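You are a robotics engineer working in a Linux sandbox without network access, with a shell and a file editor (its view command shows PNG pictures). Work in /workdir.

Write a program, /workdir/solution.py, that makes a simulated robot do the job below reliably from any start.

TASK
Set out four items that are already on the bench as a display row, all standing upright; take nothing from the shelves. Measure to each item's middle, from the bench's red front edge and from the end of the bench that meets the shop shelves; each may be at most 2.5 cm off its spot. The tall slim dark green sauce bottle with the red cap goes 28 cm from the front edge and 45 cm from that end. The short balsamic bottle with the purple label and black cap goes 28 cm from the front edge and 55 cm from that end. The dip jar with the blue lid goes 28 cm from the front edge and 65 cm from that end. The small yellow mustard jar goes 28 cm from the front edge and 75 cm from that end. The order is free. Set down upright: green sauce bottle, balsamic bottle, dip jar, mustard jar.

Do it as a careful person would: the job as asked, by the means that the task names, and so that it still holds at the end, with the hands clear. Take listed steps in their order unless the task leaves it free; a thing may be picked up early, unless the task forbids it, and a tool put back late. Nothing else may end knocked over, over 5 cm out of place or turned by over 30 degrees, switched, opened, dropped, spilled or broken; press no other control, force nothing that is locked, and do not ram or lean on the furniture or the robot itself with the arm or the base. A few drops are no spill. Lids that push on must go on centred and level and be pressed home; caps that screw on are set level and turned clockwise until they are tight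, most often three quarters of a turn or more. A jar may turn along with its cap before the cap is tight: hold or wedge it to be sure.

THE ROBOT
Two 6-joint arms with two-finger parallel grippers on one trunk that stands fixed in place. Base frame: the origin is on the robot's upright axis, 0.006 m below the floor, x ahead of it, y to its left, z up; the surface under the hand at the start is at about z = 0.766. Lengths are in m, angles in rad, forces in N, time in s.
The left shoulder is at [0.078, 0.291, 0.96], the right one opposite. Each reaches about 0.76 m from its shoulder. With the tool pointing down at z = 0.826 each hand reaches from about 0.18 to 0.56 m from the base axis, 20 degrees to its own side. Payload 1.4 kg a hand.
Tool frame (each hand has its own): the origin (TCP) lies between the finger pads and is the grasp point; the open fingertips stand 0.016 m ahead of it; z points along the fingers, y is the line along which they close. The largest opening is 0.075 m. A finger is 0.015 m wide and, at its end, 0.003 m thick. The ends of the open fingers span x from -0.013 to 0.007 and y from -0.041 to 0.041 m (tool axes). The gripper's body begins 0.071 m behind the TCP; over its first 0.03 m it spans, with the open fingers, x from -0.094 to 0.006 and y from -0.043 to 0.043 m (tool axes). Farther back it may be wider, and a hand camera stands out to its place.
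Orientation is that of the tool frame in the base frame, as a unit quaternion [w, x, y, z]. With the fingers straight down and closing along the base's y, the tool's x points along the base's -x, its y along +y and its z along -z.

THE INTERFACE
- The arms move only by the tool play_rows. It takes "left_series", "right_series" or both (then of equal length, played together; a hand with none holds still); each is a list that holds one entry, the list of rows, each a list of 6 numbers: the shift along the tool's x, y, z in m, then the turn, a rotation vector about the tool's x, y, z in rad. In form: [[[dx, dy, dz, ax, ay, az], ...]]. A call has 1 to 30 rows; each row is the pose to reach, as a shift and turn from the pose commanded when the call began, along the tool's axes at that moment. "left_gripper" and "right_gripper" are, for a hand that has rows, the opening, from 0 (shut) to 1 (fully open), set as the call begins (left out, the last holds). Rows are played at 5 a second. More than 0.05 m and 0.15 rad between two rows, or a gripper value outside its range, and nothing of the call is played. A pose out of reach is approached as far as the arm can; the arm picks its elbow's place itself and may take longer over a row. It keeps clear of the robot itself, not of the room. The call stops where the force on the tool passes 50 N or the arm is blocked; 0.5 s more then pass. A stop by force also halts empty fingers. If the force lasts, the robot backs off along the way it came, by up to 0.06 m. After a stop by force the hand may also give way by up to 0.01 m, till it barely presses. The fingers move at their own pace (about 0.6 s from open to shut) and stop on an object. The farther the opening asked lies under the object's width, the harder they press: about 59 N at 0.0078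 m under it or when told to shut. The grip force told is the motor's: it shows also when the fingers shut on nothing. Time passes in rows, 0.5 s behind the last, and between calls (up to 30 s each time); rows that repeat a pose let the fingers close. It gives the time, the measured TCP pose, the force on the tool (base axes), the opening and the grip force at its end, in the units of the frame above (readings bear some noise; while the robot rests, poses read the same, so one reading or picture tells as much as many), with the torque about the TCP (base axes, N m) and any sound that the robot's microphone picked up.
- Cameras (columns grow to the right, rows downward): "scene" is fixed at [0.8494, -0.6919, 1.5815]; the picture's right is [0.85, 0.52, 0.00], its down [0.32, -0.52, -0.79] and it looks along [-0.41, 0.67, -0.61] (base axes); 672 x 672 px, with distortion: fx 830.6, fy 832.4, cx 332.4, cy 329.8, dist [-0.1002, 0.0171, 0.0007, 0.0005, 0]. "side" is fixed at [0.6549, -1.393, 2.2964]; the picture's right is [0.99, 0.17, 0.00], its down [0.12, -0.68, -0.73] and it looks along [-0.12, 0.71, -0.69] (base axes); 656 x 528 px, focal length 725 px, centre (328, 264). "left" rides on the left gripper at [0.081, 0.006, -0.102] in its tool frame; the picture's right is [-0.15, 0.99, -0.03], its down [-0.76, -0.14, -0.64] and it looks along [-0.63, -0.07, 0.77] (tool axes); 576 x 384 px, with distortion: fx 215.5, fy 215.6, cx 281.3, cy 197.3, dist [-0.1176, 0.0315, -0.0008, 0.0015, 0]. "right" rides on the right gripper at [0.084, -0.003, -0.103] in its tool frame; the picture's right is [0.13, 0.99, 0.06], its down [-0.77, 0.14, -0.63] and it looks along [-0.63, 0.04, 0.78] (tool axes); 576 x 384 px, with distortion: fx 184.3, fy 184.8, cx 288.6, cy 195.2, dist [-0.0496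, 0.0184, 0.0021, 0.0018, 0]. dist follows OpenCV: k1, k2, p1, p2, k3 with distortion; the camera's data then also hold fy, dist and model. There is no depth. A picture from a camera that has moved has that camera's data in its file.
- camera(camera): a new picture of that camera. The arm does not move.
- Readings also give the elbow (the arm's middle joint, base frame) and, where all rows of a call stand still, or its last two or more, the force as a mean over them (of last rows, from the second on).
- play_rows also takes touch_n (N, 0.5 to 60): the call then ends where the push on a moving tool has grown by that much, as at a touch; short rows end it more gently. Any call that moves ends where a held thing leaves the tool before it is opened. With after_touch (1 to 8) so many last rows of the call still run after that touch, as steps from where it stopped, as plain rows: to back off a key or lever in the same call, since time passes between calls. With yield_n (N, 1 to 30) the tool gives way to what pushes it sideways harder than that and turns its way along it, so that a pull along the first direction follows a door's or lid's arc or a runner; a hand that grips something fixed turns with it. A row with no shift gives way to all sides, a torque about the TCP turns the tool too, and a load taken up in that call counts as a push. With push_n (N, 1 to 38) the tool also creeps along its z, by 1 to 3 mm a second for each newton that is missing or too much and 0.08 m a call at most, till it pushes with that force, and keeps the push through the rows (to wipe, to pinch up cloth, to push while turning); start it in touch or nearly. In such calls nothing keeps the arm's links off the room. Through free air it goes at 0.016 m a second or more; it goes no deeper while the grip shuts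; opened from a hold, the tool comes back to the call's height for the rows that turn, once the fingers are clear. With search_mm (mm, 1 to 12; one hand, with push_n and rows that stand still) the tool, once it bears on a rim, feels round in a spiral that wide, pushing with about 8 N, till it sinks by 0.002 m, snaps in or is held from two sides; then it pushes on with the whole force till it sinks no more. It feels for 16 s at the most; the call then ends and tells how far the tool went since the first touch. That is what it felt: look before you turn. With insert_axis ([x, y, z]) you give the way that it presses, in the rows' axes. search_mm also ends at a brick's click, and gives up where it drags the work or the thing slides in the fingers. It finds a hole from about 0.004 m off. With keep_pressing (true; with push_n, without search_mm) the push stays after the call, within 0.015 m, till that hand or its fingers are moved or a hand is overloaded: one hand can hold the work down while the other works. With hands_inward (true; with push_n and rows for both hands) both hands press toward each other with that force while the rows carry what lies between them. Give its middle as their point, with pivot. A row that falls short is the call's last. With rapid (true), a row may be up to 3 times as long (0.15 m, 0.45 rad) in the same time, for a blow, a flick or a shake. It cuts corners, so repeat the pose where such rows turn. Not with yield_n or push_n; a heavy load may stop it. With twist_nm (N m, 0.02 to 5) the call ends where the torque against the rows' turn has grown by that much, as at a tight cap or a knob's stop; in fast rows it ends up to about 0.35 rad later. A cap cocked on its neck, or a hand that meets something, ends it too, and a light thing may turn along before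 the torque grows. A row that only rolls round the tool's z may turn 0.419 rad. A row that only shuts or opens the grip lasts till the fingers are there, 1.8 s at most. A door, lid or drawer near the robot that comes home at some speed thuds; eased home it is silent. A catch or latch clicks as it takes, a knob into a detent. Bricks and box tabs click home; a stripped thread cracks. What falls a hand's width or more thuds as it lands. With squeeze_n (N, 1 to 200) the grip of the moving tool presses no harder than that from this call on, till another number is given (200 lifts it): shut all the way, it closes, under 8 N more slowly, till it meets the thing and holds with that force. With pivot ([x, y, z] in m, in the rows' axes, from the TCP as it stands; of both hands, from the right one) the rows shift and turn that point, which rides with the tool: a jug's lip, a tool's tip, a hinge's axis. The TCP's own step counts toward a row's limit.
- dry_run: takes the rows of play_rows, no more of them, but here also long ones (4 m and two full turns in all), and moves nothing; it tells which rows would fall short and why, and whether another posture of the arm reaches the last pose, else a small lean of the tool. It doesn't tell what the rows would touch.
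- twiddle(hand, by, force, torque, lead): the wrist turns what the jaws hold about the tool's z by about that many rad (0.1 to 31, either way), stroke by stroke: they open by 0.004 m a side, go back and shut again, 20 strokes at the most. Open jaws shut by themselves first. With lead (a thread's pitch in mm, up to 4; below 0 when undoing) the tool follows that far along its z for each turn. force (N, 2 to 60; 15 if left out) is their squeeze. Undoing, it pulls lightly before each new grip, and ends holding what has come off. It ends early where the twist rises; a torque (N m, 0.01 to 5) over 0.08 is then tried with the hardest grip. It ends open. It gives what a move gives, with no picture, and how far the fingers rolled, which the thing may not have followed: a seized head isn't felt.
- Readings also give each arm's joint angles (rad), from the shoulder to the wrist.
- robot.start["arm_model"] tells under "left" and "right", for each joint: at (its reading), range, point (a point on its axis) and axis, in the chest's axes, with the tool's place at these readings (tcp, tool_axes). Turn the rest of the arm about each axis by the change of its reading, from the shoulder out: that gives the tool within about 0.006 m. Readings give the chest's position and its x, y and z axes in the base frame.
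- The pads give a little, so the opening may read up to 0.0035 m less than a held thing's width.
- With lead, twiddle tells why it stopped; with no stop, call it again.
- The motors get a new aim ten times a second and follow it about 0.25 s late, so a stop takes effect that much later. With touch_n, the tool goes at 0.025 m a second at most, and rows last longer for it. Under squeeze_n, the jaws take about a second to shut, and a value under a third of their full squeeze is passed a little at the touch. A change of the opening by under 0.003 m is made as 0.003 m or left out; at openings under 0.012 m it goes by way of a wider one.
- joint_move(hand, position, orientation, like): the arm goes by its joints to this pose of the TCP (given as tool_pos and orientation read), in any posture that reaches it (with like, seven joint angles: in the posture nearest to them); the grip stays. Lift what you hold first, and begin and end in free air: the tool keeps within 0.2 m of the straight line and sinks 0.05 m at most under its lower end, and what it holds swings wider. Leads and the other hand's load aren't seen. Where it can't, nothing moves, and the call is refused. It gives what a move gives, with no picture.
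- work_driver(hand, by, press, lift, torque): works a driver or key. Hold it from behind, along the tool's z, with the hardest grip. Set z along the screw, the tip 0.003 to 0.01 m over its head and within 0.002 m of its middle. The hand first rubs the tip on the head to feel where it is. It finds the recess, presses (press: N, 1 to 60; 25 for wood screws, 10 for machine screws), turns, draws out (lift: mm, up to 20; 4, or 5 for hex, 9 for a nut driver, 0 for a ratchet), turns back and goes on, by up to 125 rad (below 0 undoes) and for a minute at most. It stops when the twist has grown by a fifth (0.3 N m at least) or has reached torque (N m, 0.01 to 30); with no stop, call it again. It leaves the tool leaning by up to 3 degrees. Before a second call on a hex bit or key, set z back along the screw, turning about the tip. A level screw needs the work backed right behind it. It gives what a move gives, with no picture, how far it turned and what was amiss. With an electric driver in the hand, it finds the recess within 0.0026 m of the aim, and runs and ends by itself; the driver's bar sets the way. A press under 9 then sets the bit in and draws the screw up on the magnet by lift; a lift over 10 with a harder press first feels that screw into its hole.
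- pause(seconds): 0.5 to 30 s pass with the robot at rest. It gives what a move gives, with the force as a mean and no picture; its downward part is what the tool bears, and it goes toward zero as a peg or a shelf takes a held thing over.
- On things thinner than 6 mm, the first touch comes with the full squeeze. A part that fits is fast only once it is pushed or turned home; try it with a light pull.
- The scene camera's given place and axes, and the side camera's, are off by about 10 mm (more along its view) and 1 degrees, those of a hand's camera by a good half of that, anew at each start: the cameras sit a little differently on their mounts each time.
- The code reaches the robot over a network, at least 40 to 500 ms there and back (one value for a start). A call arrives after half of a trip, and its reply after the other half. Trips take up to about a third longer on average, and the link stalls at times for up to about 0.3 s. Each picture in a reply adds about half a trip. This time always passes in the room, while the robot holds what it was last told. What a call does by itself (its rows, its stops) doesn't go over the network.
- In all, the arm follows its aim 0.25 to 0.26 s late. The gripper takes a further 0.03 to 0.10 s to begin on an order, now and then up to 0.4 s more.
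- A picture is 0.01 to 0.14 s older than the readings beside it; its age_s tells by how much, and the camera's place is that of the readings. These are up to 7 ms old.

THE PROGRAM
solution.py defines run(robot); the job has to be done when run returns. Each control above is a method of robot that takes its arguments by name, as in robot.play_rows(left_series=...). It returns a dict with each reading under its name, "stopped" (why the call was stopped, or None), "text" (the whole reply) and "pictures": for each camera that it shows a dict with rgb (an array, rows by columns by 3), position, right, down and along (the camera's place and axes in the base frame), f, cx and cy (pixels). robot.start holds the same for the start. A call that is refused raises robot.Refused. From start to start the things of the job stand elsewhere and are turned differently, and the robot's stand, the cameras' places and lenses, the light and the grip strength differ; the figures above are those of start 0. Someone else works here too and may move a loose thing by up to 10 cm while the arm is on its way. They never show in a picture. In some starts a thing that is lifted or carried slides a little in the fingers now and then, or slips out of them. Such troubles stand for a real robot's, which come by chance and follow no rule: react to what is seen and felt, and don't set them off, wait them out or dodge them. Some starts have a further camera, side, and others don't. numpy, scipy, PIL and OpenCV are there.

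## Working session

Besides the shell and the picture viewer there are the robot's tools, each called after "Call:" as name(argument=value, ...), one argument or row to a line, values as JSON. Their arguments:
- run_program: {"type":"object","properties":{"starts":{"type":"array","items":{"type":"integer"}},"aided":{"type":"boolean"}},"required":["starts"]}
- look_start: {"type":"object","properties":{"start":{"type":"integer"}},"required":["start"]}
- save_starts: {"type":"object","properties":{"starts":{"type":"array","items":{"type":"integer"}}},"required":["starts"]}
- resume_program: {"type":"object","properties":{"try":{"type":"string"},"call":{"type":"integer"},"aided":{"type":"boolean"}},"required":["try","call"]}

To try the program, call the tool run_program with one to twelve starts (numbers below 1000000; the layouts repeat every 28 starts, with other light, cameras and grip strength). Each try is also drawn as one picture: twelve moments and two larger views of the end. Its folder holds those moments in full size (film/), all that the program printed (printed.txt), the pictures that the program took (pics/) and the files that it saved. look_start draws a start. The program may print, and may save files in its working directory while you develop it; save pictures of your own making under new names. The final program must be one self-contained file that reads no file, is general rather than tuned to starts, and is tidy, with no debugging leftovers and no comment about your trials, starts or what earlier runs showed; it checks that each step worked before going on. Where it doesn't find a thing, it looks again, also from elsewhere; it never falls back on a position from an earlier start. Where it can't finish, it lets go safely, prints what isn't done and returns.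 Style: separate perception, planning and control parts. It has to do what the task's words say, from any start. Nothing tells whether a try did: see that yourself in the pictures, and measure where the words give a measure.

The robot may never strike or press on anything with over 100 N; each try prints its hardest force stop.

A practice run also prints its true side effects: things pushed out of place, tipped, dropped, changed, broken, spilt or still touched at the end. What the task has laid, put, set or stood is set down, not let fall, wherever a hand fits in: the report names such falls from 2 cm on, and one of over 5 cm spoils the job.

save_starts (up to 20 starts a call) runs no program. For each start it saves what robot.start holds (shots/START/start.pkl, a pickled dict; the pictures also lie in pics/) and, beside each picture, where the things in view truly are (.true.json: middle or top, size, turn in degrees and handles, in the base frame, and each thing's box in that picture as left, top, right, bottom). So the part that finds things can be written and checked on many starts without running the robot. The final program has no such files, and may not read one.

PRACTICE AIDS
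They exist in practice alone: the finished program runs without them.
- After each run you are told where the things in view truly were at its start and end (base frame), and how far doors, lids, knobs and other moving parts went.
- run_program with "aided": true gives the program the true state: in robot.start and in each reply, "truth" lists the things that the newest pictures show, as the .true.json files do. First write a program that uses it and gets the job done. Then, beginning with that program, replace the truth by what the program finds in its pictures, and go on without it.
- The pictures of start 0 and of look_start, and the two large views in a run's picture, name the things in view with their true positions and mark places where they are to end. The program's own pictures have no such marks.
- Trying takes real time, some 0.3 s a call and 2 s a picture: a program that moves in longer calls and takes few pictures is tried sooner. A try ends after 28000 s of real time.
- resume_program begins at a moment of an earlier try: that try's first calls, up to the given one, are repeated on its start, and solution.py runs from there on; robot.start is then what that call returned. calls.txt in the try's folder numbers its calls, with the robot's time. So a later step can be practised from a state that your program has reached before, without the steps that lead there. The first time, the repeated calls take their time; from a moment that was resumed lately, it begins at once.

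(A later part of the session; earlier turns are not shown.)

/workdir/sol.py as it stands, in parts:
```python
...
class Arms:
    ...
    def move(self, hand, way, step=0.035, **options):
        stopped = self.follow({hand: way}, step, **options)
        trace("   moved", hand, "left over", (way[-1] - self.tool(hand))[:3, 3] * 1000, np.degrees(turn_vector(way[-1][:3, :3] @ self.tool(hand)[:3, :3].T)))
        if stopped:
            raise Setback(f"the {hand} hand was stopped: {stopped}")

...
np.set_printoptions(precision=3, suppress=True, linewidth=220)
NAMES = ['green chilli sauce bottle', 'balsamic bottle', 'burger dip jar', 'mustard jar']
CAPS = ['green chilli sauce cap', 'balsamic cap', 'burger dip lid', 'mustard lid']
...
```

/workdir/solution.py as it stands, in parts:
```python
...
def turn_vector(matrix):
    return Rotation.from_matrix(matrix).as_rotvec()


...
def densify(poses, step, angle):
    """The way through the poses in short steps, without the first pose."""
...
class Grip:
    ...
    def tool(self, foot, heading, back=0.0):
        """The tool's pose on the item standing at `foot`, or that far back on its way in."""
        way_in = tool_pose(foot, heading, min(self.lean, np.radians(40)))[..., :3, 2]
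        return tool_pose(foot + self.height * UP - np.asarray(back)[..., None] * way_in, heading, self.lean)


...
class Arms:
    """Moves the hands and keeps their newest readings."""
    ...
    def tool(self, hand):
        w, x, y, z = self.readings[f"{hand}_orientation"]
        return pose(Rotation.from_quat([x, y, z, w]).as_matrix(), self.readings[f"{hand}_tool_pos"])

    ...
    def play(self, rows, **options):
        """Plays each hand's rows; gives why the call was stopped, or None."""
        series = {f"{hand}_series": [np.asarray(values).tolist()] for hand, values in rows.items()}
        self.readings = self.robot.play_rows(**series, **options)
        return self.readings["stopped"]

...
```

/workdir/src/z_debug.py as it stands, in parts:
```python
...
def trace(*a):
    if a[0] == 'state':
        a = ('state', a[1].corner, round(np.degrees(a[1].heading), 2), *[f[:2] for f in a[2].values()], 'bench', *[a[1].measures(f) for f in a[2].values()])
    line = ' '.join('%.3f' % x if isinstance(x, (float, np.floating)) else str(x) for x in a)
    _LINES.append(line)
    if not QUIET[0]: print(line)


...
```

```bash
cd /workdir; grep -v 'camera' runs/005_start0/trace.txt | sed 's/left over//; s/chilli sauce //; s/  */ /g' | cut -c1-190 | sed -n '7,104p'
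```

```text
state [0.306 0.66 0.762] -3.630 [0.414 0.073] [0.406 0.246] [ 0.405 -0.167] [ 0.412 -0.044] bench [0.145 0.579] [0.126 0.407] [0.152 0.819] [0.151 0.696]
plan dip jar 0.016 2.325 ('right', np.float64(35.0), np.float64(0.06596921191630917), array([21.134, 19.245, 51.733]), array([0.152, 0.819, 0.254, 0.772, 0.272, 0.65 ]))
way 0.097
#9 t 13.300 {} right 7 [0.3484, -0.184, 1.013] F [1.8, -0.9, 4.2] w 0.075 0.0 
 moved right [ 3.077 -3.329 -1.928] [-0.952 -0.191 -0.702]
#12 t 17.100 {} right 6 [0.3523, -0.1879, 0.9096] F [0.3, 0.7, 2.4] w 0.075 0.0 
 moved right [-0.823 0.571 -0.011] [-0.161 -0.002 0.187]
close dip jar score 0.766 off [-0.004 0. 0. ]
 fit 0.833 90 [-1.02 1.046 -0.029] [0. 0. 0.002] [-0.002 -0. -0. ]
#16 t 21.000 {} right 5 [0.3767, -0.1776, 0.8679] F [0.6, 0.2, 1.8] w 0.075 0.0 
 moved right [-0.17 0.821 -0.616] [ 0.265 -0.054 -0.029]
close dip jar score 0.692 off [-0.003 -0. 0. ]
 fit 0.924 92 [-0.832 0.242 -0.002] [ 0.001 0. -0. ] [-0.003 -0.001 0. ]
#18 t 23.200 {} right 6 [0.3952, -0.1701, 0.8251] F [-3.1, -1.7, 0.4] w 0.075 0.1 
 moved right [6.375 3.301 3.282] [ 0.53 -0.493 -0.002]
#19 t 24.300 {} right 2 [0.4045, -0.1652, 0.8289] F [-0.8, -0.7, -0.2] w 0.075 0.0 
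 moved right [-2.925 -1.599 -0.518] [ 0.002 0.147 -0.244]
#20 t 26.600 {'squeeze_n': 40.0, 'right_gripper': 0.0} right 6 [0.4047, -0.1656, 0.8289] F [-2.96, -1.26, 0.0] w 0.0619 35.3 
 TRUE burger dip jar [0.402, -0.166, 0.816] tilt 0 foot 0.766 cap [0.402, -0.166, 0.86]
#21 t 28.000 {} right 4 [0.3946, -0.1697, 0.8305] F [0.3, -0.7, -4.4] w 0.0619 35.3 
 TRUE burger dip jar [0.391, -0.17, 0.817] tilt 3 foot 0.764 cap [0.393, -0.169, 0.861]
 moved right [10.1 4.1 14.4] [ 1.099 -2.744 0.055]
#22 t 29.100 {} right 2 [0.4017, -0.1666, 0.8434] F [-0.3, 0.3, -4.7] w 0.0619 34.7 
 TRUE burger dip jar [0.398, -0.167, 0.829] tilt 1 foot 0.779 cap [0.399, -0.167, 0.874]
 moved right [3. 1. 1.5] [ 0.274 -0.686 -0.075]
#24 t 31.900 {} right 9 [0.513, -0.1246, 0.8594] F [-5.0, -1.6, -2.2] w 0.0619 35.4 
 TRUE burger dip jar [0.509, -0.123, 0.845] tilt 1 foot 0.794 cap [0.508, -0.124, 0.89]
 moved right [ -2.591 -1.591 -14.5 ] [-0.775 1.223 -0.109]
#25 t 34.500 {} right 10 [0.54, -0.0098, 0.8477] F [-10.0, -5.4, -2.5] w 0.0619 35.4 
 TRUE burger dip jar [0.537, -0.011, 0.832] tilt 2 foot 0.781 cap [0.537, -0.01, 0.877]
 moved right [-4.159 4.067 -2.8 ] [0.628 0.131 0.872]
#26 t 35.600 {} right 2 [0.5374, -0.0055, 0.847] F [-2.0, -1.2, -1.5] w 0.0619 35.5 
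 TRUE burger dip jar [0.534, -0.007, 0.831] tilt 1 foot 0.780 cap [0.534, -0.006, 0.876]
 moved right [-1.559 -0.233 -2.1 ] [ 0.293 -0.03 0.066]
#30 t 38.400 {'touch_n': 4} right 13 [0.5351, -0.0068, 0.8316] F [0.1, -0.6, 0.3] w 0.0619 35.4 STOP stopped in row 6 (right hand): the force on the tool changed by as much as was asked; the
 TRUE burger dip jar [0.531, -0.007, 0.816] tilt 1 foot 0.765 cap [0.532, -0.007, 0.861]
 down 0.003
#31 t 39.900 {'squeeze_n': 40.0, 'right_gripper': 0.91} right 3 [0.5359, -0.0065, 0.8318] F [1.57, 0.75, -0.41] w 0.0679 0.0 
 TRUE burger dip jar [0.531, -0.008, 0.816] tilt 0 foot 0.766 cap [0.531, -0.008, 0.86]
#32 t 41.300 {'squeeze_n': 40.0, 'right_gripper': 1.0} right 3 [0.5359, -0.0062, 0.8323] F [-2.33, -1.42, -0.56] w 0.0749 0.0 
#33 t 44.000 {} right 10 [0.5035, -0.0486, 0.9127] F [2.9, 1.7, 0.0] w 0.0749 0.1 
way 0.092
#34 t 47.900 {} right 16 [0.2742, -0.3637, 1.0334] F [3.4, -1.0, 1.6] w 0.0749 0.1 
state [0.306 0.66 0.762] -3.630 [0.414 0.073] [0.406 0.246] [ 0.534 -0.007] [ 0.412 -0.044] bench [0.145 0.579] [0.126 0.407] [0.27 0.652] [0.151 0.696]
plan balsamic bottle 0.016 3.005 ('left', np.float64(45.0), np.float64(0.08211774900609145), array([-18.901, -41.014, -63.127]), array([0.126, 0.407, 0.239, 0.476, 0.272, 0.55 ]))
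way 0.133
#39 t 54.300 {} left 7 [0.3444, 0.2659, 1.0106] F [1.9, 2.5, 1.6] w 0.075 0.1 
 moved left [ 0.352 0.8 -0.632] [-0.027 -0.185 0.038]
#42 t 57.900 {} left 5 [0.3464, 0.2665, 0.9225] F [2.2, -0.9, 1.7] w 0.075 0.0 
 moved left [-1.648 0.2 -2.073] [-0.028 0.182 -0.114]
close balsamic bottle score 0.683 off [0.001 0.001 0. ]
 fit 0.795 88 [-0.677 2.662 0.056] [ 0.001 -0. -0. ] [-0.006 0.001 0. ]
#46 t 61.800 {} left 5 [0.3711, 0.2598, 0.8837] F [-1.0, 1.0, 2.6] w 0.075 0.1 
 moved left [-1.193 -1.371 -0.169] [-0.018 0.219 0.394]
close balsamic bottle score 0.697 off [-0.002 -0.001 0. ]
 fit 0.849 86 [-0.914 1.657 0.059] [ 0.001 0. -0.001] [-0.005 -0. 0. ]
#48 t 63.200 {} left 2 [0.3688, 0.2559, 0.8785] F [-1.9, 1.1, 0.8] w 0.075 0.0 
 moved left [ 2.067 -0.329 2.686] [-0.088 0.089 0.071]
#49 t 65.100 {} left 6 [0.3981, 0.247, 0.8431] F [-4.1, 1.6, 1.1] w 0.075 0.1 
 moved left [ 2.37 -0.677 2.772] [-0.159 -0.52 -0.29 ]
#50 t 68.100 {'squeeze_n': 40.0, 'left_gripper': 0.0} left 6 [0.4005, 0.2467, 0.845] F [-3.11, 0.59, 0.75] w 0.0433 36.3 
 TRUE balsamic bottle [0.404, 0.246, 0.832] tilt 0 foot 0.766 cap [0.404, 0.246, 0.891]
#51 t 69.600 {} left 4 [0.3879, 0.2482, 0.8468] F [0.0, -0.3, -4.4] w 0.0433 36.2 
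 TRUE balsamic bottle [0.39, 0.247, 0.833] tilt 4 foot 0.765 cap [0.394, 0.247, 0.892]
 moved left [12.6 -1.5 14.2] [-0.35 -3.326 -0.194]
#52 t 70.700 {} left 2 [0.3976, 0.248, 0.8579] F [2.9, -0.4, -4.6] w 0.0433 36.7 
 TRUE balsamic bottle [0.4, 0.246, 0.844] tilt 1 foot 0.777 cap [0.402, 0.246, 0.903]
 moved left [ 2.9 -1.3 3.1] [-0.112 -1.23 -0.218]
#53 t 71.800 {} left 2 [0.4, 0.2474, 0.8601] F [1.9, 0.0, -3.7] w 0.0433 36.8 
 TRUE balsamic bottle [0.403, 0.247, 0.846] tilt 1 foot 0.779 cap [0.404, 0.246, 0.905]
 moved left [ 0.5 -0.7 0.9] [-0.291 -0.469 -0.1 ]
#55 t 74.900 {} left 11 [0.5153, 0.1714, 0.8762] F [-4.3, 0.7, -2.3] w 0.0433 37.1 
 TRUE balsamic bottle [0.518, 0.172, 0.863] tilt 2 foot 0.795 cap [0.516, 0.172, 0.922]
 moved left [ -1.431 -1.428 -15.2 ] [-0.223 1.767 -0.772]
#56 t 77.000 {} left 7 [0.5442, 0.096, 0.8636] F [-6.6, 1.9, -3.2] w 0.0433 36.3 
 TRUE balsamic bottle [0.545, 0.097, 0.85] tilt 1 foot 0.783 cap [0.544, 0.096, 0.909]
 moved left [-2.028 -1.933 -2.6 ] [-0.545 0.525 -0.234]
#60 t 79.100 {'touch_n': 4} left 13 [0.5362, 0.1006, 0.8519] F [0.0, -0.3, -1.9] w 0.0433 36.4 STOP stopped in row 3 (left hand): the force on the tool changed by as much as was asked; the c
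 TRUE balsamic bottle [0.537, 0.101, 0.838] tilt 2 foot 0.771 cap [0.538, 0.099, 0.897]
 down 0.007
#61 t 80.400 {'squeeze_n': 40.0, 'left_gripper': 0.66} left 3 [0.5396, 0.0991, 0.8543] F [-1.12, 0.45, -0.7] w 0.0493 0.0 
 TRUE balsamic bottle [0.534, 0.104, 0.832] tilt 0 foot 0.766 cap [0.534, 0.104, 0.891]
#62 t 81.900 {'squeeze_n': 40.0, 'left_gripper': 1.0} left 3 [0.5419, 0.098, 0.8555] F [2.53, -0.39, -0.56] w 0.075 0.0 
#63 t 84.500 {} left 10 [0.5144, 0.152, 0.9329] F [3.2, -0.7, 0.4] w 0.075 0.1 
way 0.159
#64 t 88.500 {} left 16 [0.269, 0.4499, 1.0326] F [-4.8, -2.6, -3.9] w 0.075 0.1 
state [0.306 0.66 0.762] -3.630 [0.414 0.073] [0.537 0.106] [ 0.534 -0.007] [ 0.412 -0.044] bench [0.145 0.579] [0.266 0.539] [0.27 0.651] [0.151 0.696]
plan green sauce bottle 0.016 3.735 ('left', np.float64(65.0), np.float64(0.11408877297196678), array([-32.642, -37.45 , -42.258]), array([0.145, 0.579, 0.244, 0.432, 0.272, 0.45 ]))
way 0.124
#69 t 95.300 {} left 12 [0.3591, 0.1096, 1.0532] F [0.5, -0.2, 1.7] w 0.075 0.1 
 moved left [ 0.716 -1.648 -1.253] [-0.357 -0.099 0.08 ]
#72 t 99.000 {} left 6 [0.3596, 0.1082, 0.9526] F [-1.9, -1.3, 3.9] w 0.075 0.0 
 moved left [ 0.216 -0.248 -0.202] [0.292 0.306 0.143]
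close green sauce bottle score 0.817 off [ 0.012 -0.006 0. ]
 fit 0.711 76 [-0.419 0.426 -0.031] [-0.001 0. 0.002] [ 0.002 -0.001 0. ]
#76 t 102.900 {} left 5 [0.3866, 0.0912, 0.9061] F [-2.5, 2.5, 1.0] w 0.075 0.1 
 moved left [ 3.594 -1.697 5.826] [-0.197 -0.944 -0.134]
close green sauce bottle score 0.681 off [ 0.007 -0.008 0. ]
```

```bash
cd /workdir; grep -E 'close|fit|PRINT|^plan|^state' runs/005_start5/trace.txt | sed 's/np.float64//g; s/  */ /g' | cut -c1-150 | sed -n '1,32p'; grep -m1 -o 'STOP.*' runs/005_start0/trace.txt
cat src/[a-d]_*.py > solution.py; cat >> solution.py <<'E'

def run(robot):
    A = Arms(robot); h = 'right'
    aim = [A.tool(h)]; T0 = aim[0].copy()
    def go(d, step=0.008, hold=1, **kw):
        T = T0.copy(); T[:3, 3] += d
        P = densify([aim[0], T], step, 0.1); P = np.concatenate([P] + [P[-1:]] * hold)
        m = np.linalg.inv(aim[0]) @ P
        A.play({h: np.hstack([m[:, :3, 3], turn_vector(m[:, :3, :3])])}, **kw); aim[0] = T
        tr = [t for t in A.readings['truth'] if t['name'] == 'burger dip jar'][0]
        trace('EXP', A.readings['t'], np.array(d) * 1000, 'meas-aim', ((A.tool(h) - T)[:3, 3] * 1000).round(1), np.degrees(turn_vector(A.tool(h)[:3, :3] @ T[:3, :3].T)).round(1), A.readings['right_force'], tr['centre'], tr['tilt'])
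    go([0, 0, 0.03])
    for _ in range(4): go([0, 0, 0.03], hold=3)
    go([0.12, 0.02, 0.03], 0.015)
    for _ in range(2): go([0.12, 0.02, 0.03], hold=3)
    for z in (0.015, 0.008, 0.004, 0, -0.004, -0.008, -0.012, -0.012, -0.012): go([0.12, 0.02, z], 0.004)
    go([0.12, 0.02, 0.016], 0.004)
    for _ in range(3): go([0.12, 0.02, 0.016], hold=3)
    go([0.12, 0.02, -0.006], 0.004)
    go([0.12, 0.02, -0.006], hold=3, right_gripper=1.0)
    go([0.12, 0.02, -0.006], hold=3)
    go([0.12, 0.02, 0], hold=3)
    go([0.12, 0.02, 0], hold=6, right_gripper=0.0)
    go([0.12, 0.02, 0.016], 0.001)
    for _ in range(3): go([0.12, 0.02, 0.016], hold=3)
E
cat src/z_debug.py >> solution.py
```

```text
state [0.27 0.657 0.761] 1.560 [0.407 0.11 ] [0.4 0.189] [ 0.462 -0.182] [ 0.467 -0.039] bench [0.122 0.55 ] [0.117 0.471] [0.17 0.844] [0.178 0.701]
plan green sauce bottle 0.016 3.809 ('right', (65.0), (0.11408877297196678), array([69.804, 40.797, 46.168]), array([0.122, 0.55 , 0.195, 0.58 , 0.272
close green sauce bottle score 0.756 off [0.012 0.036 0. ]
 fit 0.418 67 [-1.322 -0.468 0.09 ] [-0.001 -0.003 -0.001] [0.006 0.013 0. ]
close green sauce bottle score 0.804 off [-0.001 -0.002 0. ]
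 fit 0.841 82 [ 1.004 0.171 -0.014] [-0. -0.001 -0.005] [0.001 0.002 0. ]
state [0.27 0.657 0.761] 1.560 [0.546 0.205] [0.4 0.19] [ 0.462 -0.182] [ 0.467 -0.039] bench [0.264 0.459] [0.117 0.471] [0.17 0.844] [0.178 0.701]
plan mustard jar 0.016 1.463 ('left', (45.0), 0.046, array([-39.782, -38.643, -37.503]), array([0.178, 0.701, 0.225, 0.725, 0.272, 0.75 ]))
close mustard jar score 0.777 off [ 0.006 -0.011 0. ]
 fit 0.653 75 [0.726 0.022 0.229] [-0. 0.001 -0.003] [ 0.002 -0.005 0. ]
close mustard jar score 0.709 off [ 0.005 -0.015 0. ]
 fit 0.728 81 [-0.812 -1.115 0.289] [-0.001 0.003 -0.001] [ 0.003 -0.01 0. ]
state [0.27 0.657 0.761] 1.560 [0.546 0.205] [0.4 0.19] [ 0.462 -0.182] [ 0.548 -0.066] bench [0.264 0.459] [0.117 0.471] [0.17 0.844] [0.259 0.73 ]
plan balsamic bottle 0.016 2.171 ('right', (55.0), (0.07230862590457691), array([55.25, 57.55, 59.85]), array([0.117, 0.471, 0.155, 0.509, 0.272, 0.55
close balsamic bottle score 0.689 off [0.005 0.011 0. ]
 fit 0.864 88 [-3.397 2.732 -0.047] [ 0.001 0.001 -0.002] [-0.004 -0.004 0. ]
close balsamic bottle score 0.389 off [0.001 0.004 0. ]
PRINT Looking again, since the balsamic bottle is not where it was.
state [0.27 0.657 0.761] 1.560 [0.546 0.205] [0.4 0.19] [ 0.462 -0.182] [ 0.548 -0.065] bench [0.264 0.459] [0.117 0.471] [0.17 0.844] [0.259 0.73 ]
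plan balsamic bottle 0.016 2.159 ('right', (55.0), (0.07230862590457691), array([55.249, 57.55 , 59.85 ]), array([0.117, 0.471, 0.155, 0.509, 0.272, 0
close balsamic bottle score 0.668 off [0.005 0.01 0. ]
 fit 0.864 88 [-3.202 2.558 -0.031] [ 0.001 0.001 -0.002] [-0.003 -0.004 0. ]
close balsamic bottle score 0.381 off [0.002 0.005 0. ]
PRINT Looking again, since the balsamic bottle is not where it was.
state [0.27 0.657 0.761] 1.560 [0.546 0.205] [0.4 0.19] [ 0.462 -0.182] [ 0.548 -0.065] bench [0.264 0.459] [0.117 0.471] [0.17 0.844] [0.259 0.73 ]
plan balsamic bottle 0.016 2.170 ('right', (55.0), (0.07230862590457691), array([55.247, 57.549, 59.85 ]), array([0.117, 0.471, 0.155, 0.509, 0.272, 0
close balsamic bottle score 0.632 off [0.005 0.009 0. ]
 fit 0.791 86 [-3.531 2.92 -0.059] [ 0.001 0.001 -0.002] [-0.004 -0.004 0. ]
close balsamic bottle score 0.391 off [-0.001 0. 0. ]
PRINT Looking again, since the balsamic bottle is not where it was.
state [0.27 0.657 0.761] 1.560 [0.546 0.205] [0.4 0.189] [ 0.462 -0.182] [ 0.548 -0.066] bench [0.264 0.459] [0.117 0.471] [0.17 0.844] [0.259 0.73 ]
plan mustard jar 0.016 0.809 ('left', (45.0), 0.046, array([-36.827, -37.165, -37.503]), array([0.259, 0.73 , 0.265, 0.74 , 0.272, 0.75 ]))
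STOP stopped in row 6 (right hand): the force on the tool changed by as much as was asked; the commanded pose now lies on the row's line, as far along as the tool got stopped in row 6 (right hand): the force on the tool changed by as much as was asked; the commanded pose now lies on the row's line, as far along as the tool got
```

Call:
resume_program(
  try="runs/005_start0",
  call=20,
  aided=true,
)

```text
start 0: the program ran to its end; ended at 77 s after 30 calls; force stops 0; side effects: seat dip is still touched; picture: runs/006_start0/film.png
truly, at the start (base frame, m): green chilli sauce bottle middle [0.412, 0.072, 0.863], turned -72.0 degrees; stocking bench top [0.769, -0.176, 0.766], turned -94.0 degrees; balsamic bottle middle [0.403, 0.243, 0.832], turned -102.0 degrees; burger dip jar middle [0.403, -0.167, 0.816], turned -30.0 degrees; mustard jar middle [0.41, -0.045, 0.807], turned -123.0 degrees; green chilli sauce cap middle [0.412, 0.072, 0.954], turned -72.0 degrees; burger dip lid middle [0.403, -0.167, 0.86], turned -30.0 degrees; balsamic cap middle [0.403, 0.243, 0.891], turned -102.0 degrees; mustard lid middle [0.41, -0.045, 0.846], turned -123.0 degrees; tasting dish middle [0.542, -0.331, 0.781], turned -125.0 degrees; rubber stamp middle [0.692, -0.102, 0.805], turned -133.0 degrees; ink pad middle [0.677, -0.239, 0.774], turned -72.0 degrees
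truly, at the end (base frame, m): green chilli sauce bottle middle [0.412, 0.072, 0.863], turned -72.0 degrees; stocking bench top [0.769, -0.176, 0.766], turned -94.0 degrees; balsamic bottle middle [0.403, 0.243, 0.832], turned -102.0 degrees; burger dip jar middle [0.515, -0.145, 0.816], turned -29.0 degrees; mustard jar middle [0.41, -0.045, 0.807], turned -123.0 degrees; burger dip lid middle [0.516, -0.145, 0.861], turned -29.0 degrees; mustard lid middle [0.41, -0.045, 0.846], turned -123.0 degrees; rubber stamp middle [0.692, -0.102, 0.805], turned -133.0 degrees; ink pad middle [0.677, -0.239, 0.774], turned -72.0 degrees; tasting dish middle [0.542, -0.331, 0.781], turned -125.0 degrees; green chilli sauce cap middle [0.412, 0.072, 0.954], turned -72.0 degrees; balsamic cap middle [0.403, 0.243, 0.891], turned -102.0 degrees; clear key middle [0.798, -0.013, 0.849], slid to -0.0 (shut 0.0, open 0.003); power switch middle [0.767, 0.06, 0.805], slid to 0.01 (shut 0.0, open 0.01); tasting dish middle [0.566, -0.469, 0.781], turned -64.0 degrees; tray for opened packs middle [0.847, -0.128, 0.783], turned -94.0 degrees
truly, parts that move: left stock cupboard door turns from 0 (shut) to 108 (open) degrees: 0 at the start, 0 to 0 on the way, 0 at the end; clear key slides from 0 (shut) to 3 (open) mm: -0 at the start, -0 to -0 on the way, -0 at the end; power switch slides from 0 (shut) to 10 (open) mm: 10 at the start, 10 to 10 on the way, 10 at the end; print key slides from 0 (shut) to 3 (open) mm: -0 at the start, -0 to -0 on the way, -0 at the end
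```

```bash
cd /workdir; d=$(ls -d runs/* | tail -1); echo $d; grep EXP $d/trace.txt | sed 's/  */ /g'
```

```text
runs/006_start0
EXP 28.200 [ 0. 0. 30.] meas-aim [ -9.9 -4.5 -13.7] [-1. 2.6 -0.2] [-0.2, -0.1, -5.4] [0.391, -0.17, 0.831] 3
EXP 29.700 [ 0. 0. 30.] meas-aim [ -9.9 -4.5 -13.7] [-1. 2.6 -0.2] [-0.8, -0.2, -5.4] [0.391, -0.17, 0.831] 3
EXP 31.200 [ 0. 0. 30.] meas-aim [ -9.9 -4.5 -13.7] [-1. 2.6 -0.2] [0.7, 0.9, -4.9] [0.391, -0.17, 0.831] 3
EXP 32.700 [ 0. 0. 30.] meas-aim [ -9.9 -4.5 -13.7] [-1. 2.6 -0.2] [1.0, 0.4, -4.8] [0.391, -0.17, 0.831] 3
EXP 34.100 [ 0. 0. 30.] meas-aim [ -9.9 -4.5 -13.7] [-1. 2.6 -0.2] [0.9, -0.6, -5.2] [0.391, -0.17, 0.831] 3
EXP 36.800 [120. 20. 30.] meas-aim [-7.3 -1.8 -9. ] [-0.6 1.9 -0.4] [-4.8, -0.5, -1.8] [0.513, -0.145, 0.836] 2
EXP 38.300 [120. 20. 30.] meas-aim [-7.3 -1.9 -8.9] [-0.6 1.9 -0.4] [-5.2, -0.7, -2.8] [0.513, -0.145, 0.836] 2
EXP 39.800 [120. 20. 30.] meas-aim [-7.3 -1.9 -8.9] [-0.6 1.9 -0.4] [-5.6, -1.9, -2.2] [0.513, -0.145, 0.836] 2
EXP 41.500 [120. 20. 15.] meas-aim [-7.1 -2.1 -4.4] [-0.6 1.9 -0.4] [0.3, 0.6, -0.7] [0.513, -0.146, 0.826] 2
EXP 42.800 [120. 20. 8.] meas-aim [-7.2 -2. -5.1] [-0.6 2. -0.4] [0.1, 0.2, -0.8] [0.513, -0.146, 0.818] 2
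EXP 44.000 [120. 20. 4.] meas-aim [-6. -1.6 -2.6] [-0.5 1.6 -0.3] [0.0, 0.7, 0.6] [0.514, -0.145, 0.816] 2
EXP 45.300 [120. 20. 0.] meas-aim [-2.5 0. 0.8] [-0.2 0.8 -0.3] [-0.9, 1.2, 1.0] [0.518, -0.144, 0.816] 1
EXP 46.600 [120. 20. -4.] meas-aim [0.7 1. 4.3] [ 0. -0.1 -0.4] [-1.3, 0.2, 1.7] [0.522, -0.143, 0.816] 0
EXP 47.900 [120. 20. -8.] meas-aim [2.1 1.1 8.1] [ 0.2 -0.3 -0.3] [0.3, -0.1, 2.5] [0.523, -0.142, 0.816] 0
EXP 49.100 [120. 20. -12.] meas-aim [ 4.3 1.7 11.7] [ 0.4 -0.9 -0.3] [-0.8, 0.6, 3.6] [0.525, -0.142, 0.816] 0
EXP 50.300 [120. 20. -12.] meas-aim [ 4.3 1.7 11.7] [ 0.4 -0.9 -0.3] [-0.4, -0.1, 3.4] [0.525, -0.142, 0.816] 0
EXP 51.400 [120. 20. -12.] meas-aim [ 4.3 1.7 11.7] [ 0.4 -0.9 -0.3] [-0.5, 0.0, 2.8] [0.525, -0.142, 0.816] 0
EXP 53.800 [120. 20. 16.] meas-aim [ -4.7 -1. -14.1] [-0.5 1.6 -0.3] [3.1, 1.5, -3.5] [0.516, -0.145, 0.817] 2
EXP 55.300 [120. 20. 16.] meas-aim [ -4.7 -1.2 -14.3] [-0.5 1.6 -0.3] [0.1, 0.2, -3.9] [0.516, -0.145, 0.817] 2
EXP 56.800 [120. 20. 16.] meas-aim [ -4.7 -1.2 -14.3] [-0.5 1.6 -0.3] [-0.5, -0.3, -2.9] [0.516, -0.145, 0.817] 2
EXP 58.300 [120. 20. 16.] meas-aim [ -4.7 -1.2 -14.3] [-0.5 1.6 -0.3] [-0.1, -0.4, -4.7] [0.516, -0.145, 0.817] 2
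EXP 60.400 [120. 20. -6.] meas-aim [1.1 0.8 6.1] [ 0.1 -0.1 -0.3] [-0.1, -0.3, 0.8] [0.522, -0.143, 0.816] 0
EXP 62.500 [120. 20. -6.] meas-aim [1. 1.3 6.5] [ 0.1 -0.1 -0.2] [-0.7, 0.3, 0.3] [0.522, -0.143, 0.816] 0
EXP 64.000 [120. 20. -6.] meas-aim [1. 1.3 6.5] [ 0.1 -0.1 -0.2] [-0.8, -0.4, -0.4] [0.522, -0.143, 0.816] 0
EXP 65.500 [120. 20. 0.] meas-aim [1. 1.3 0.5] [ 0.1 -0.1 -0.2] [-0.3, -0.6, -0.2] [0.522, -0.143, 0.816] 0
EXP 68.200 [120. 20. 0.] meas-aim [1.1 1.2 0.5] [-0.1 -0.1 -0.1] [0.1, -0.2, -0.3] [0.522, -0.143, 0.816] 0
EXP 72.500 [120. 20. 16.] meas-aim [ -5.2 -1.5 -14.1] [-0.5 1.6 -0.1] [-0.4, 0.4, -2.8] [0.515, -0.145, 0.816] 2
EXP 74.000 [120. 20. 16.] meas-aim [ -5.2 -1.5 -14.1] [-0.5 1.6 -0.1] [-1.1, 1.1, -3.0] [0.515, -0.145, 0.816] 2
EXP 75.500 [120. 20. 16.] meas-aim [ -5.2 -1.5 -14.1] [-0.5 1.6 -0.1] [-0.8, -0.2, -3.4] [0.515, -0.145, 0.816] 2
EXP 77.000 [120. 20. 16.] meas-aim [ -5.2 -1.5 -14.1] [-0.5 1.6 -0.1] [0.0, 0.8, -4.6] [0.515, -0.145, 0.816] 2
```

```bash
cd /workdir && ls && cat build.sh && wc -l src/* && cat src/a_models.py
```

```text
build.sh
colstat.py
kin.py
pics
res.npy
runs
shots
sol.py
solution.py
src
start0
t1.py
t2.py
t3.py
t4.py
t5.py
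util.py
cd /workdir; cat src/[a-d]_*.py src/z_debug.py > sol.py; cp sol.py solution.py
  219 src/a_models.py
  465 src/b_perception.py
  216 src/c_planning.py
  264 src/d_control.py
   66 src/z_debug.py
 1230 total
"""Sets out two bottles and two jars as a display row on the bench.

Models      shapes of the items, the bench and the arms
Perception  finds bench and items and corrects the cameras' poses
Planning    chooses order, hand, grip and ways that keep clear of all else
Control     moves the arms and checks each step
"""
import itertools
from dataclasses import dataclass, field

import cv2
import numpy as np
from scipy.ndimage import map_coordinates
from scipy.spatial.transform import Rotation

# ============================================================================
# Models
# ============================================================================

UP = np.array([0.0, 0.0, 1.0])
HANDS = ("left", "right")
FULL_OPENING = 0.075
ROUGH_BENCH_HEIGHT = 0.76
RED_EDGE_WIDTH = 0.008


def unit(v):
    return v / (np.linalg.norm(v, axis=-1, keepdims=True) + 1e-12)


def length(v):
    return np.linalg.norm(v, axis=-1)


def turn(rotation_vector):
    return Rotation.from_rotvec(rotation_vector).as_matrix()


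def turn_vector(matrix):
    return Rotation.from_matrix(matrix).as_rotvec()


def level(angle):
    """The level unit vector(s) at this angle from the base's x."""
    return np.stack([np.cos(angle), np.sin(angle), np.zeros_like(angle)], -1)


def pose(axes, position):
    """4 x 4 pose(s) from axes (as columns) and position."""
    position = np.asarray(position, float)
    out = np.zeros(np.broadcast_shapes(axes.shape[:-2], position.shape[:-1]) + (4, 4))
    out[..., :3, :3], out[..., :3, 3], out[..., 3, 3] = axes, position, 1.0
    return out


def carry_points(poses, points):
    """Points given in a frame, expressed in the base frame for each of its poses."""
    return points @ np.swapaxes(poses[..., :3, :3], -1, -2) + poses[..., None, :3, 3]


def tool_pose(position, heading, lean):
    """Fingers closing level and leaning from straight down toward a heading."""
    heading, lean = np.broadcast_arrays(np.asarray(heading, float), np.asarray(lean, float))
    z = level(heading) * np.sin(lean)[..., None] - UP * np.cos(lean)[..., None]
    y = level(heading + np.pi / 2)
    return pose(np.stack([np.cross(y, z), y, z], -1), position)


def grid(*axes):
    return np.stack(np.meshgrid(*axes, indexing="ij"), -1).reshape(-1, len(axes))


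def around(reach, step):
    count = int(round(reach / step))
    return np.arange(-count, count + 1) * step


@dataclass(frozen=True)
class Item:
    """A body of revolution; heights count from its foot."""
    name: str
    spot: tuple          # from the front edge, from the end at the shelves
    profile: tuple       # (height, radius) from foot to top
    bands: tuple         # (from height, to height, colour); the last one is the cap
    grip_zones: tuple    # (from height, to height) where the sides are straight; the best first

    @property
    def height(self):
        return self.profile[-1][0]

    @property
    def radius(self):
        return max(radius for _, radius in self.profile)

    def radius_at(self, height):
        return np.interp(height, *np.transpose(self.profile))

    def distance(self, points):
        """Distance to the surface of points given from the foot; negative inside."""
        side = np.hypot(points[..., 0], points[..., 1]) - self.radius_at(points[..., 2])
        over = points[..., 2] - self.height
        return np.where(over > 0, np.hypot(np.maximum(side, 0), over), np.maximum(side, over))


ITEMS = (
    Item("green sauce bottle", (0.28, 0.45),
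         ((0.004, 0.021), (0.013, 0.0234), (0.095, 0.0232), (0.125, 0.0212), (0.168, 0.0115),
          (0.1764, 0.0115), (0.1765, 0.0143), (0.197, 0.0143)),
         ((0.03, 0.075, "pale"), (0.09, 0.15, "dark"), (0.18, 0.197, "red")),
         ((0.1, 0.116), (0.184, 0.185))),
    Item("balsamic bottle", (0.28, 0.55),
         ((0.005, 0.0208), (0.011, 0.0214), (0.092, 0.0212), (0.106, 0.0135),
          (0.1139, 0.013), (0.114, 0.014), (0.136, 0.014)),
         ((0.012, 0.085, "purple"), (0.098, 0.136, "dark")),
         ((0.07, 0.086), (0.121, 0.122))),
    Item("dip jar", (0.28, 0.65),
         ((0.005, 0.0292), (0.012, 0.0314), (0.07, 0.0318), (0.08, 0.029),
          (0.0829, 0.029), (0.083, 0.0308), (0.103, 0.0308)),
         ((0.008, 0.072, "peach"), (0.087, 0.103, "blue")),
         ((0.055, 0.066),)),
    Item("mustard jar", (0.28, 0.75),
         ((0.007, 0.0248), (0.013, 0.0257), (0.056, 0.0268), (0.067, 0.023),
          (0.0739, 0.023), (0.074, 0.0249), (0.086, 0.0249)),
         ((0.008, 0.058, "yellow"), (0.075, 0.086, "yellow")),
         ((0.046, 0.052),)),
)


@dataclass
class Bench:
    """The white top's front corner at the shelves, and the heading from the front edge inward."""
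    corner: np.ndarray
    heading: float

    def point(self, from_front, from_end):
        return (self.corner + np.multiply.outer(from_front, level(self.heading))
                + np.multiply.outer(from_end, level(self.heading - np.pi / 2)))

    def spot(self, item):
        return self.point(item.spot[0] - RED_EDGE_WIDTH, item.spot[1])

    def measures(self, points):
        """Distances from the front edge and from the end."""
        return (points - self.corner) @ level(self.heading - np.array([0, np.pi / 2])).T


def block(near, far, spacing=0.012):
    """Points on the faces of a tapered box; each end is (z, x from, x to, y from, y to)."""
    near, far = np.array(near, float), np.array(far, float)
    sizes = [abs(far[0] - near[0])] + [max(abs(e[k + 1] - e[k]) for e in (near, far)) for k in (1, 3)]
    shares = grid(*[np.linspace(0, 1, int(size / spacing) + 2) for size in sizes])
    shares = shares[((shares == 0) | (shares == 1)).any(1)]
    z, x0, x1, y0, y1 = (near + shares[:, :1] * (far - near)).T
    return np.stack([x0 + shares[:, 1] * (x1 - x0), y0 + shares[:, 2] * (y1 - y0), z], -1)


def hand_shape(opening, camera):
    """The convex parts of a hand in its tool frame; the camera and its stalk come last."""
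    gap = opening / 2
    sections = [(0.017, -0.002, 0.006, gap, gap + 0.003), (-0.012, -0.026, 0.006, gap, gap + 0.008),
                (-0.052, -0.054, 0.008, gap, gap + 0.026)]
    root = (-0.094, 0.008, gap, gap + 0.027)
    finger = [block(*sections[:2]), block(*sections[1:], 0.016), block((-0.052, *root), (-0.068, *root), 0.018)]
    x, y, z = camera
    prisms = [(-0.062, -0.095, -0.094, 0.006, -0.045, 0.045), (-0.095, -0.2, -0.076, -0.012, -0.032, 0.032),
              (z - 0.003, z - 0.02, -0.012, x, y - 0.006, y + 0.006),
              (z + 0.008, z - 0.028, x - 0.01, x + 0.026, y - 0.014, y + 0.014)]
    return (finger + [part * [1, -1, 1] for part in finger]
            + [block((front, *section), (back, *section), 0.025) for front, back, *section in prisms])


class ArmModel:
    """Closed-form postures of an arm: a turning base, three parallel joints and a wrist."""

    LINK_RADIUS = 0.045

    def __init__(self, start, hand):
        model = start["arm_model"][hand]
        chest = pose(np.transpose(start["chest axes"]), start["chest position"])
        points = carry_points(chest, np.array(model["point"]))
        axes = np.array(model["axis"]) @ chest[:3, :3].T
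        tool = chest @ pose(np.transpose(model["tool_axes"]), model["tcp"])
        wrist = points[6] + axes[6] * (axes[6] @ (points[5] - points[6]))
        self.base = np.append(points[0, :2], points[1, 2])
        self.shoulder_offset = length(points[1] - self.base)
        self.wrist_in_tool = (wrist - tool[:3, 3]) @ tool[:3, :3]
        links = np.diff([points[1], points[3], points[4], wrist], axis=0)
        self.links = length(links)
        outward = unit((points[4] - self.base) * [1, 1, 0])
        pitches = np.arctan2(-links[:, 2], links @ outward)
        self.zeros = np.array(model["at"])[[1, 3, 4]] - np.diff(pitches, prepend=0)
        self.ranges = np.array(model["range"])[[1, 3, 4]]

    def heading_to(self, point):
        return np.arctan2(point[..., 1] - self.base[1], point[..., 0] - self.base[0])

    def posture(self, tools):
        """For tool poses: shoulder, elbow, forearm's end, wrist and wrist motor; and the
        angle left to the nearest joint limit, which is negative out of reach."""
        upper, fore, last = self.links
        wrist = tools[..., :3, :3] @ self.wrist_in_tool + tools[..., :3, 3]
        outward = level(self.heading_to(wrist))
        across = np.cross(UP, outward)
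        sideways = np.sum(tools[..., :3, 2] * across, -1)
        pointing = unit(tools[..., :3, 2] - sideways[..., None] * across)
        shoulder = self.base + self.shoulder_offset * outward
        end = wrist - last * pointing
        span = length(end - shoulder)
        slope = np.arctan2(shoulder[..., 2] - end[..., 2], np.sum((end - shoulder) * outward, -1))
        first = slope - np.arccos(np.clip((upper**2 + span**2 - fore**2) / (2 * upper * span), -1, 1))
        bend = np.arccos(np.clip((span**2 - upper**2 - fore**2) / (2 * upper * fore), -1, 1))
        third = np.arctan2(-pointing[..., 2], np.sum(pointing * outward, -1))
        angles = np.stack([first, bend, third - first - bend], -1) + self.zeros
        roll = np.arccos(np.clip(np.sum(tools[..., :3, 1] * across, -1), -1, 1))
        slack = np.minimum(angles - self.ranges[:, 0], self.ranges[:, 1] - angles).min(-1)
        slack = np.min([slack, bend - 0.35, 1.2 - np.abs(np.arcsin(sideways)), 1.5 - roll], 0)
        elbow = shoulder + upper * (np.cos(first)[..., None] * outward - np.sin(first)[..., None] * UP)
        motor = wrist + 0.06 * np.cross(pointing, across)
        return np.stack([shoulder, elbow, end, wrist, motor], -2), slack
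```

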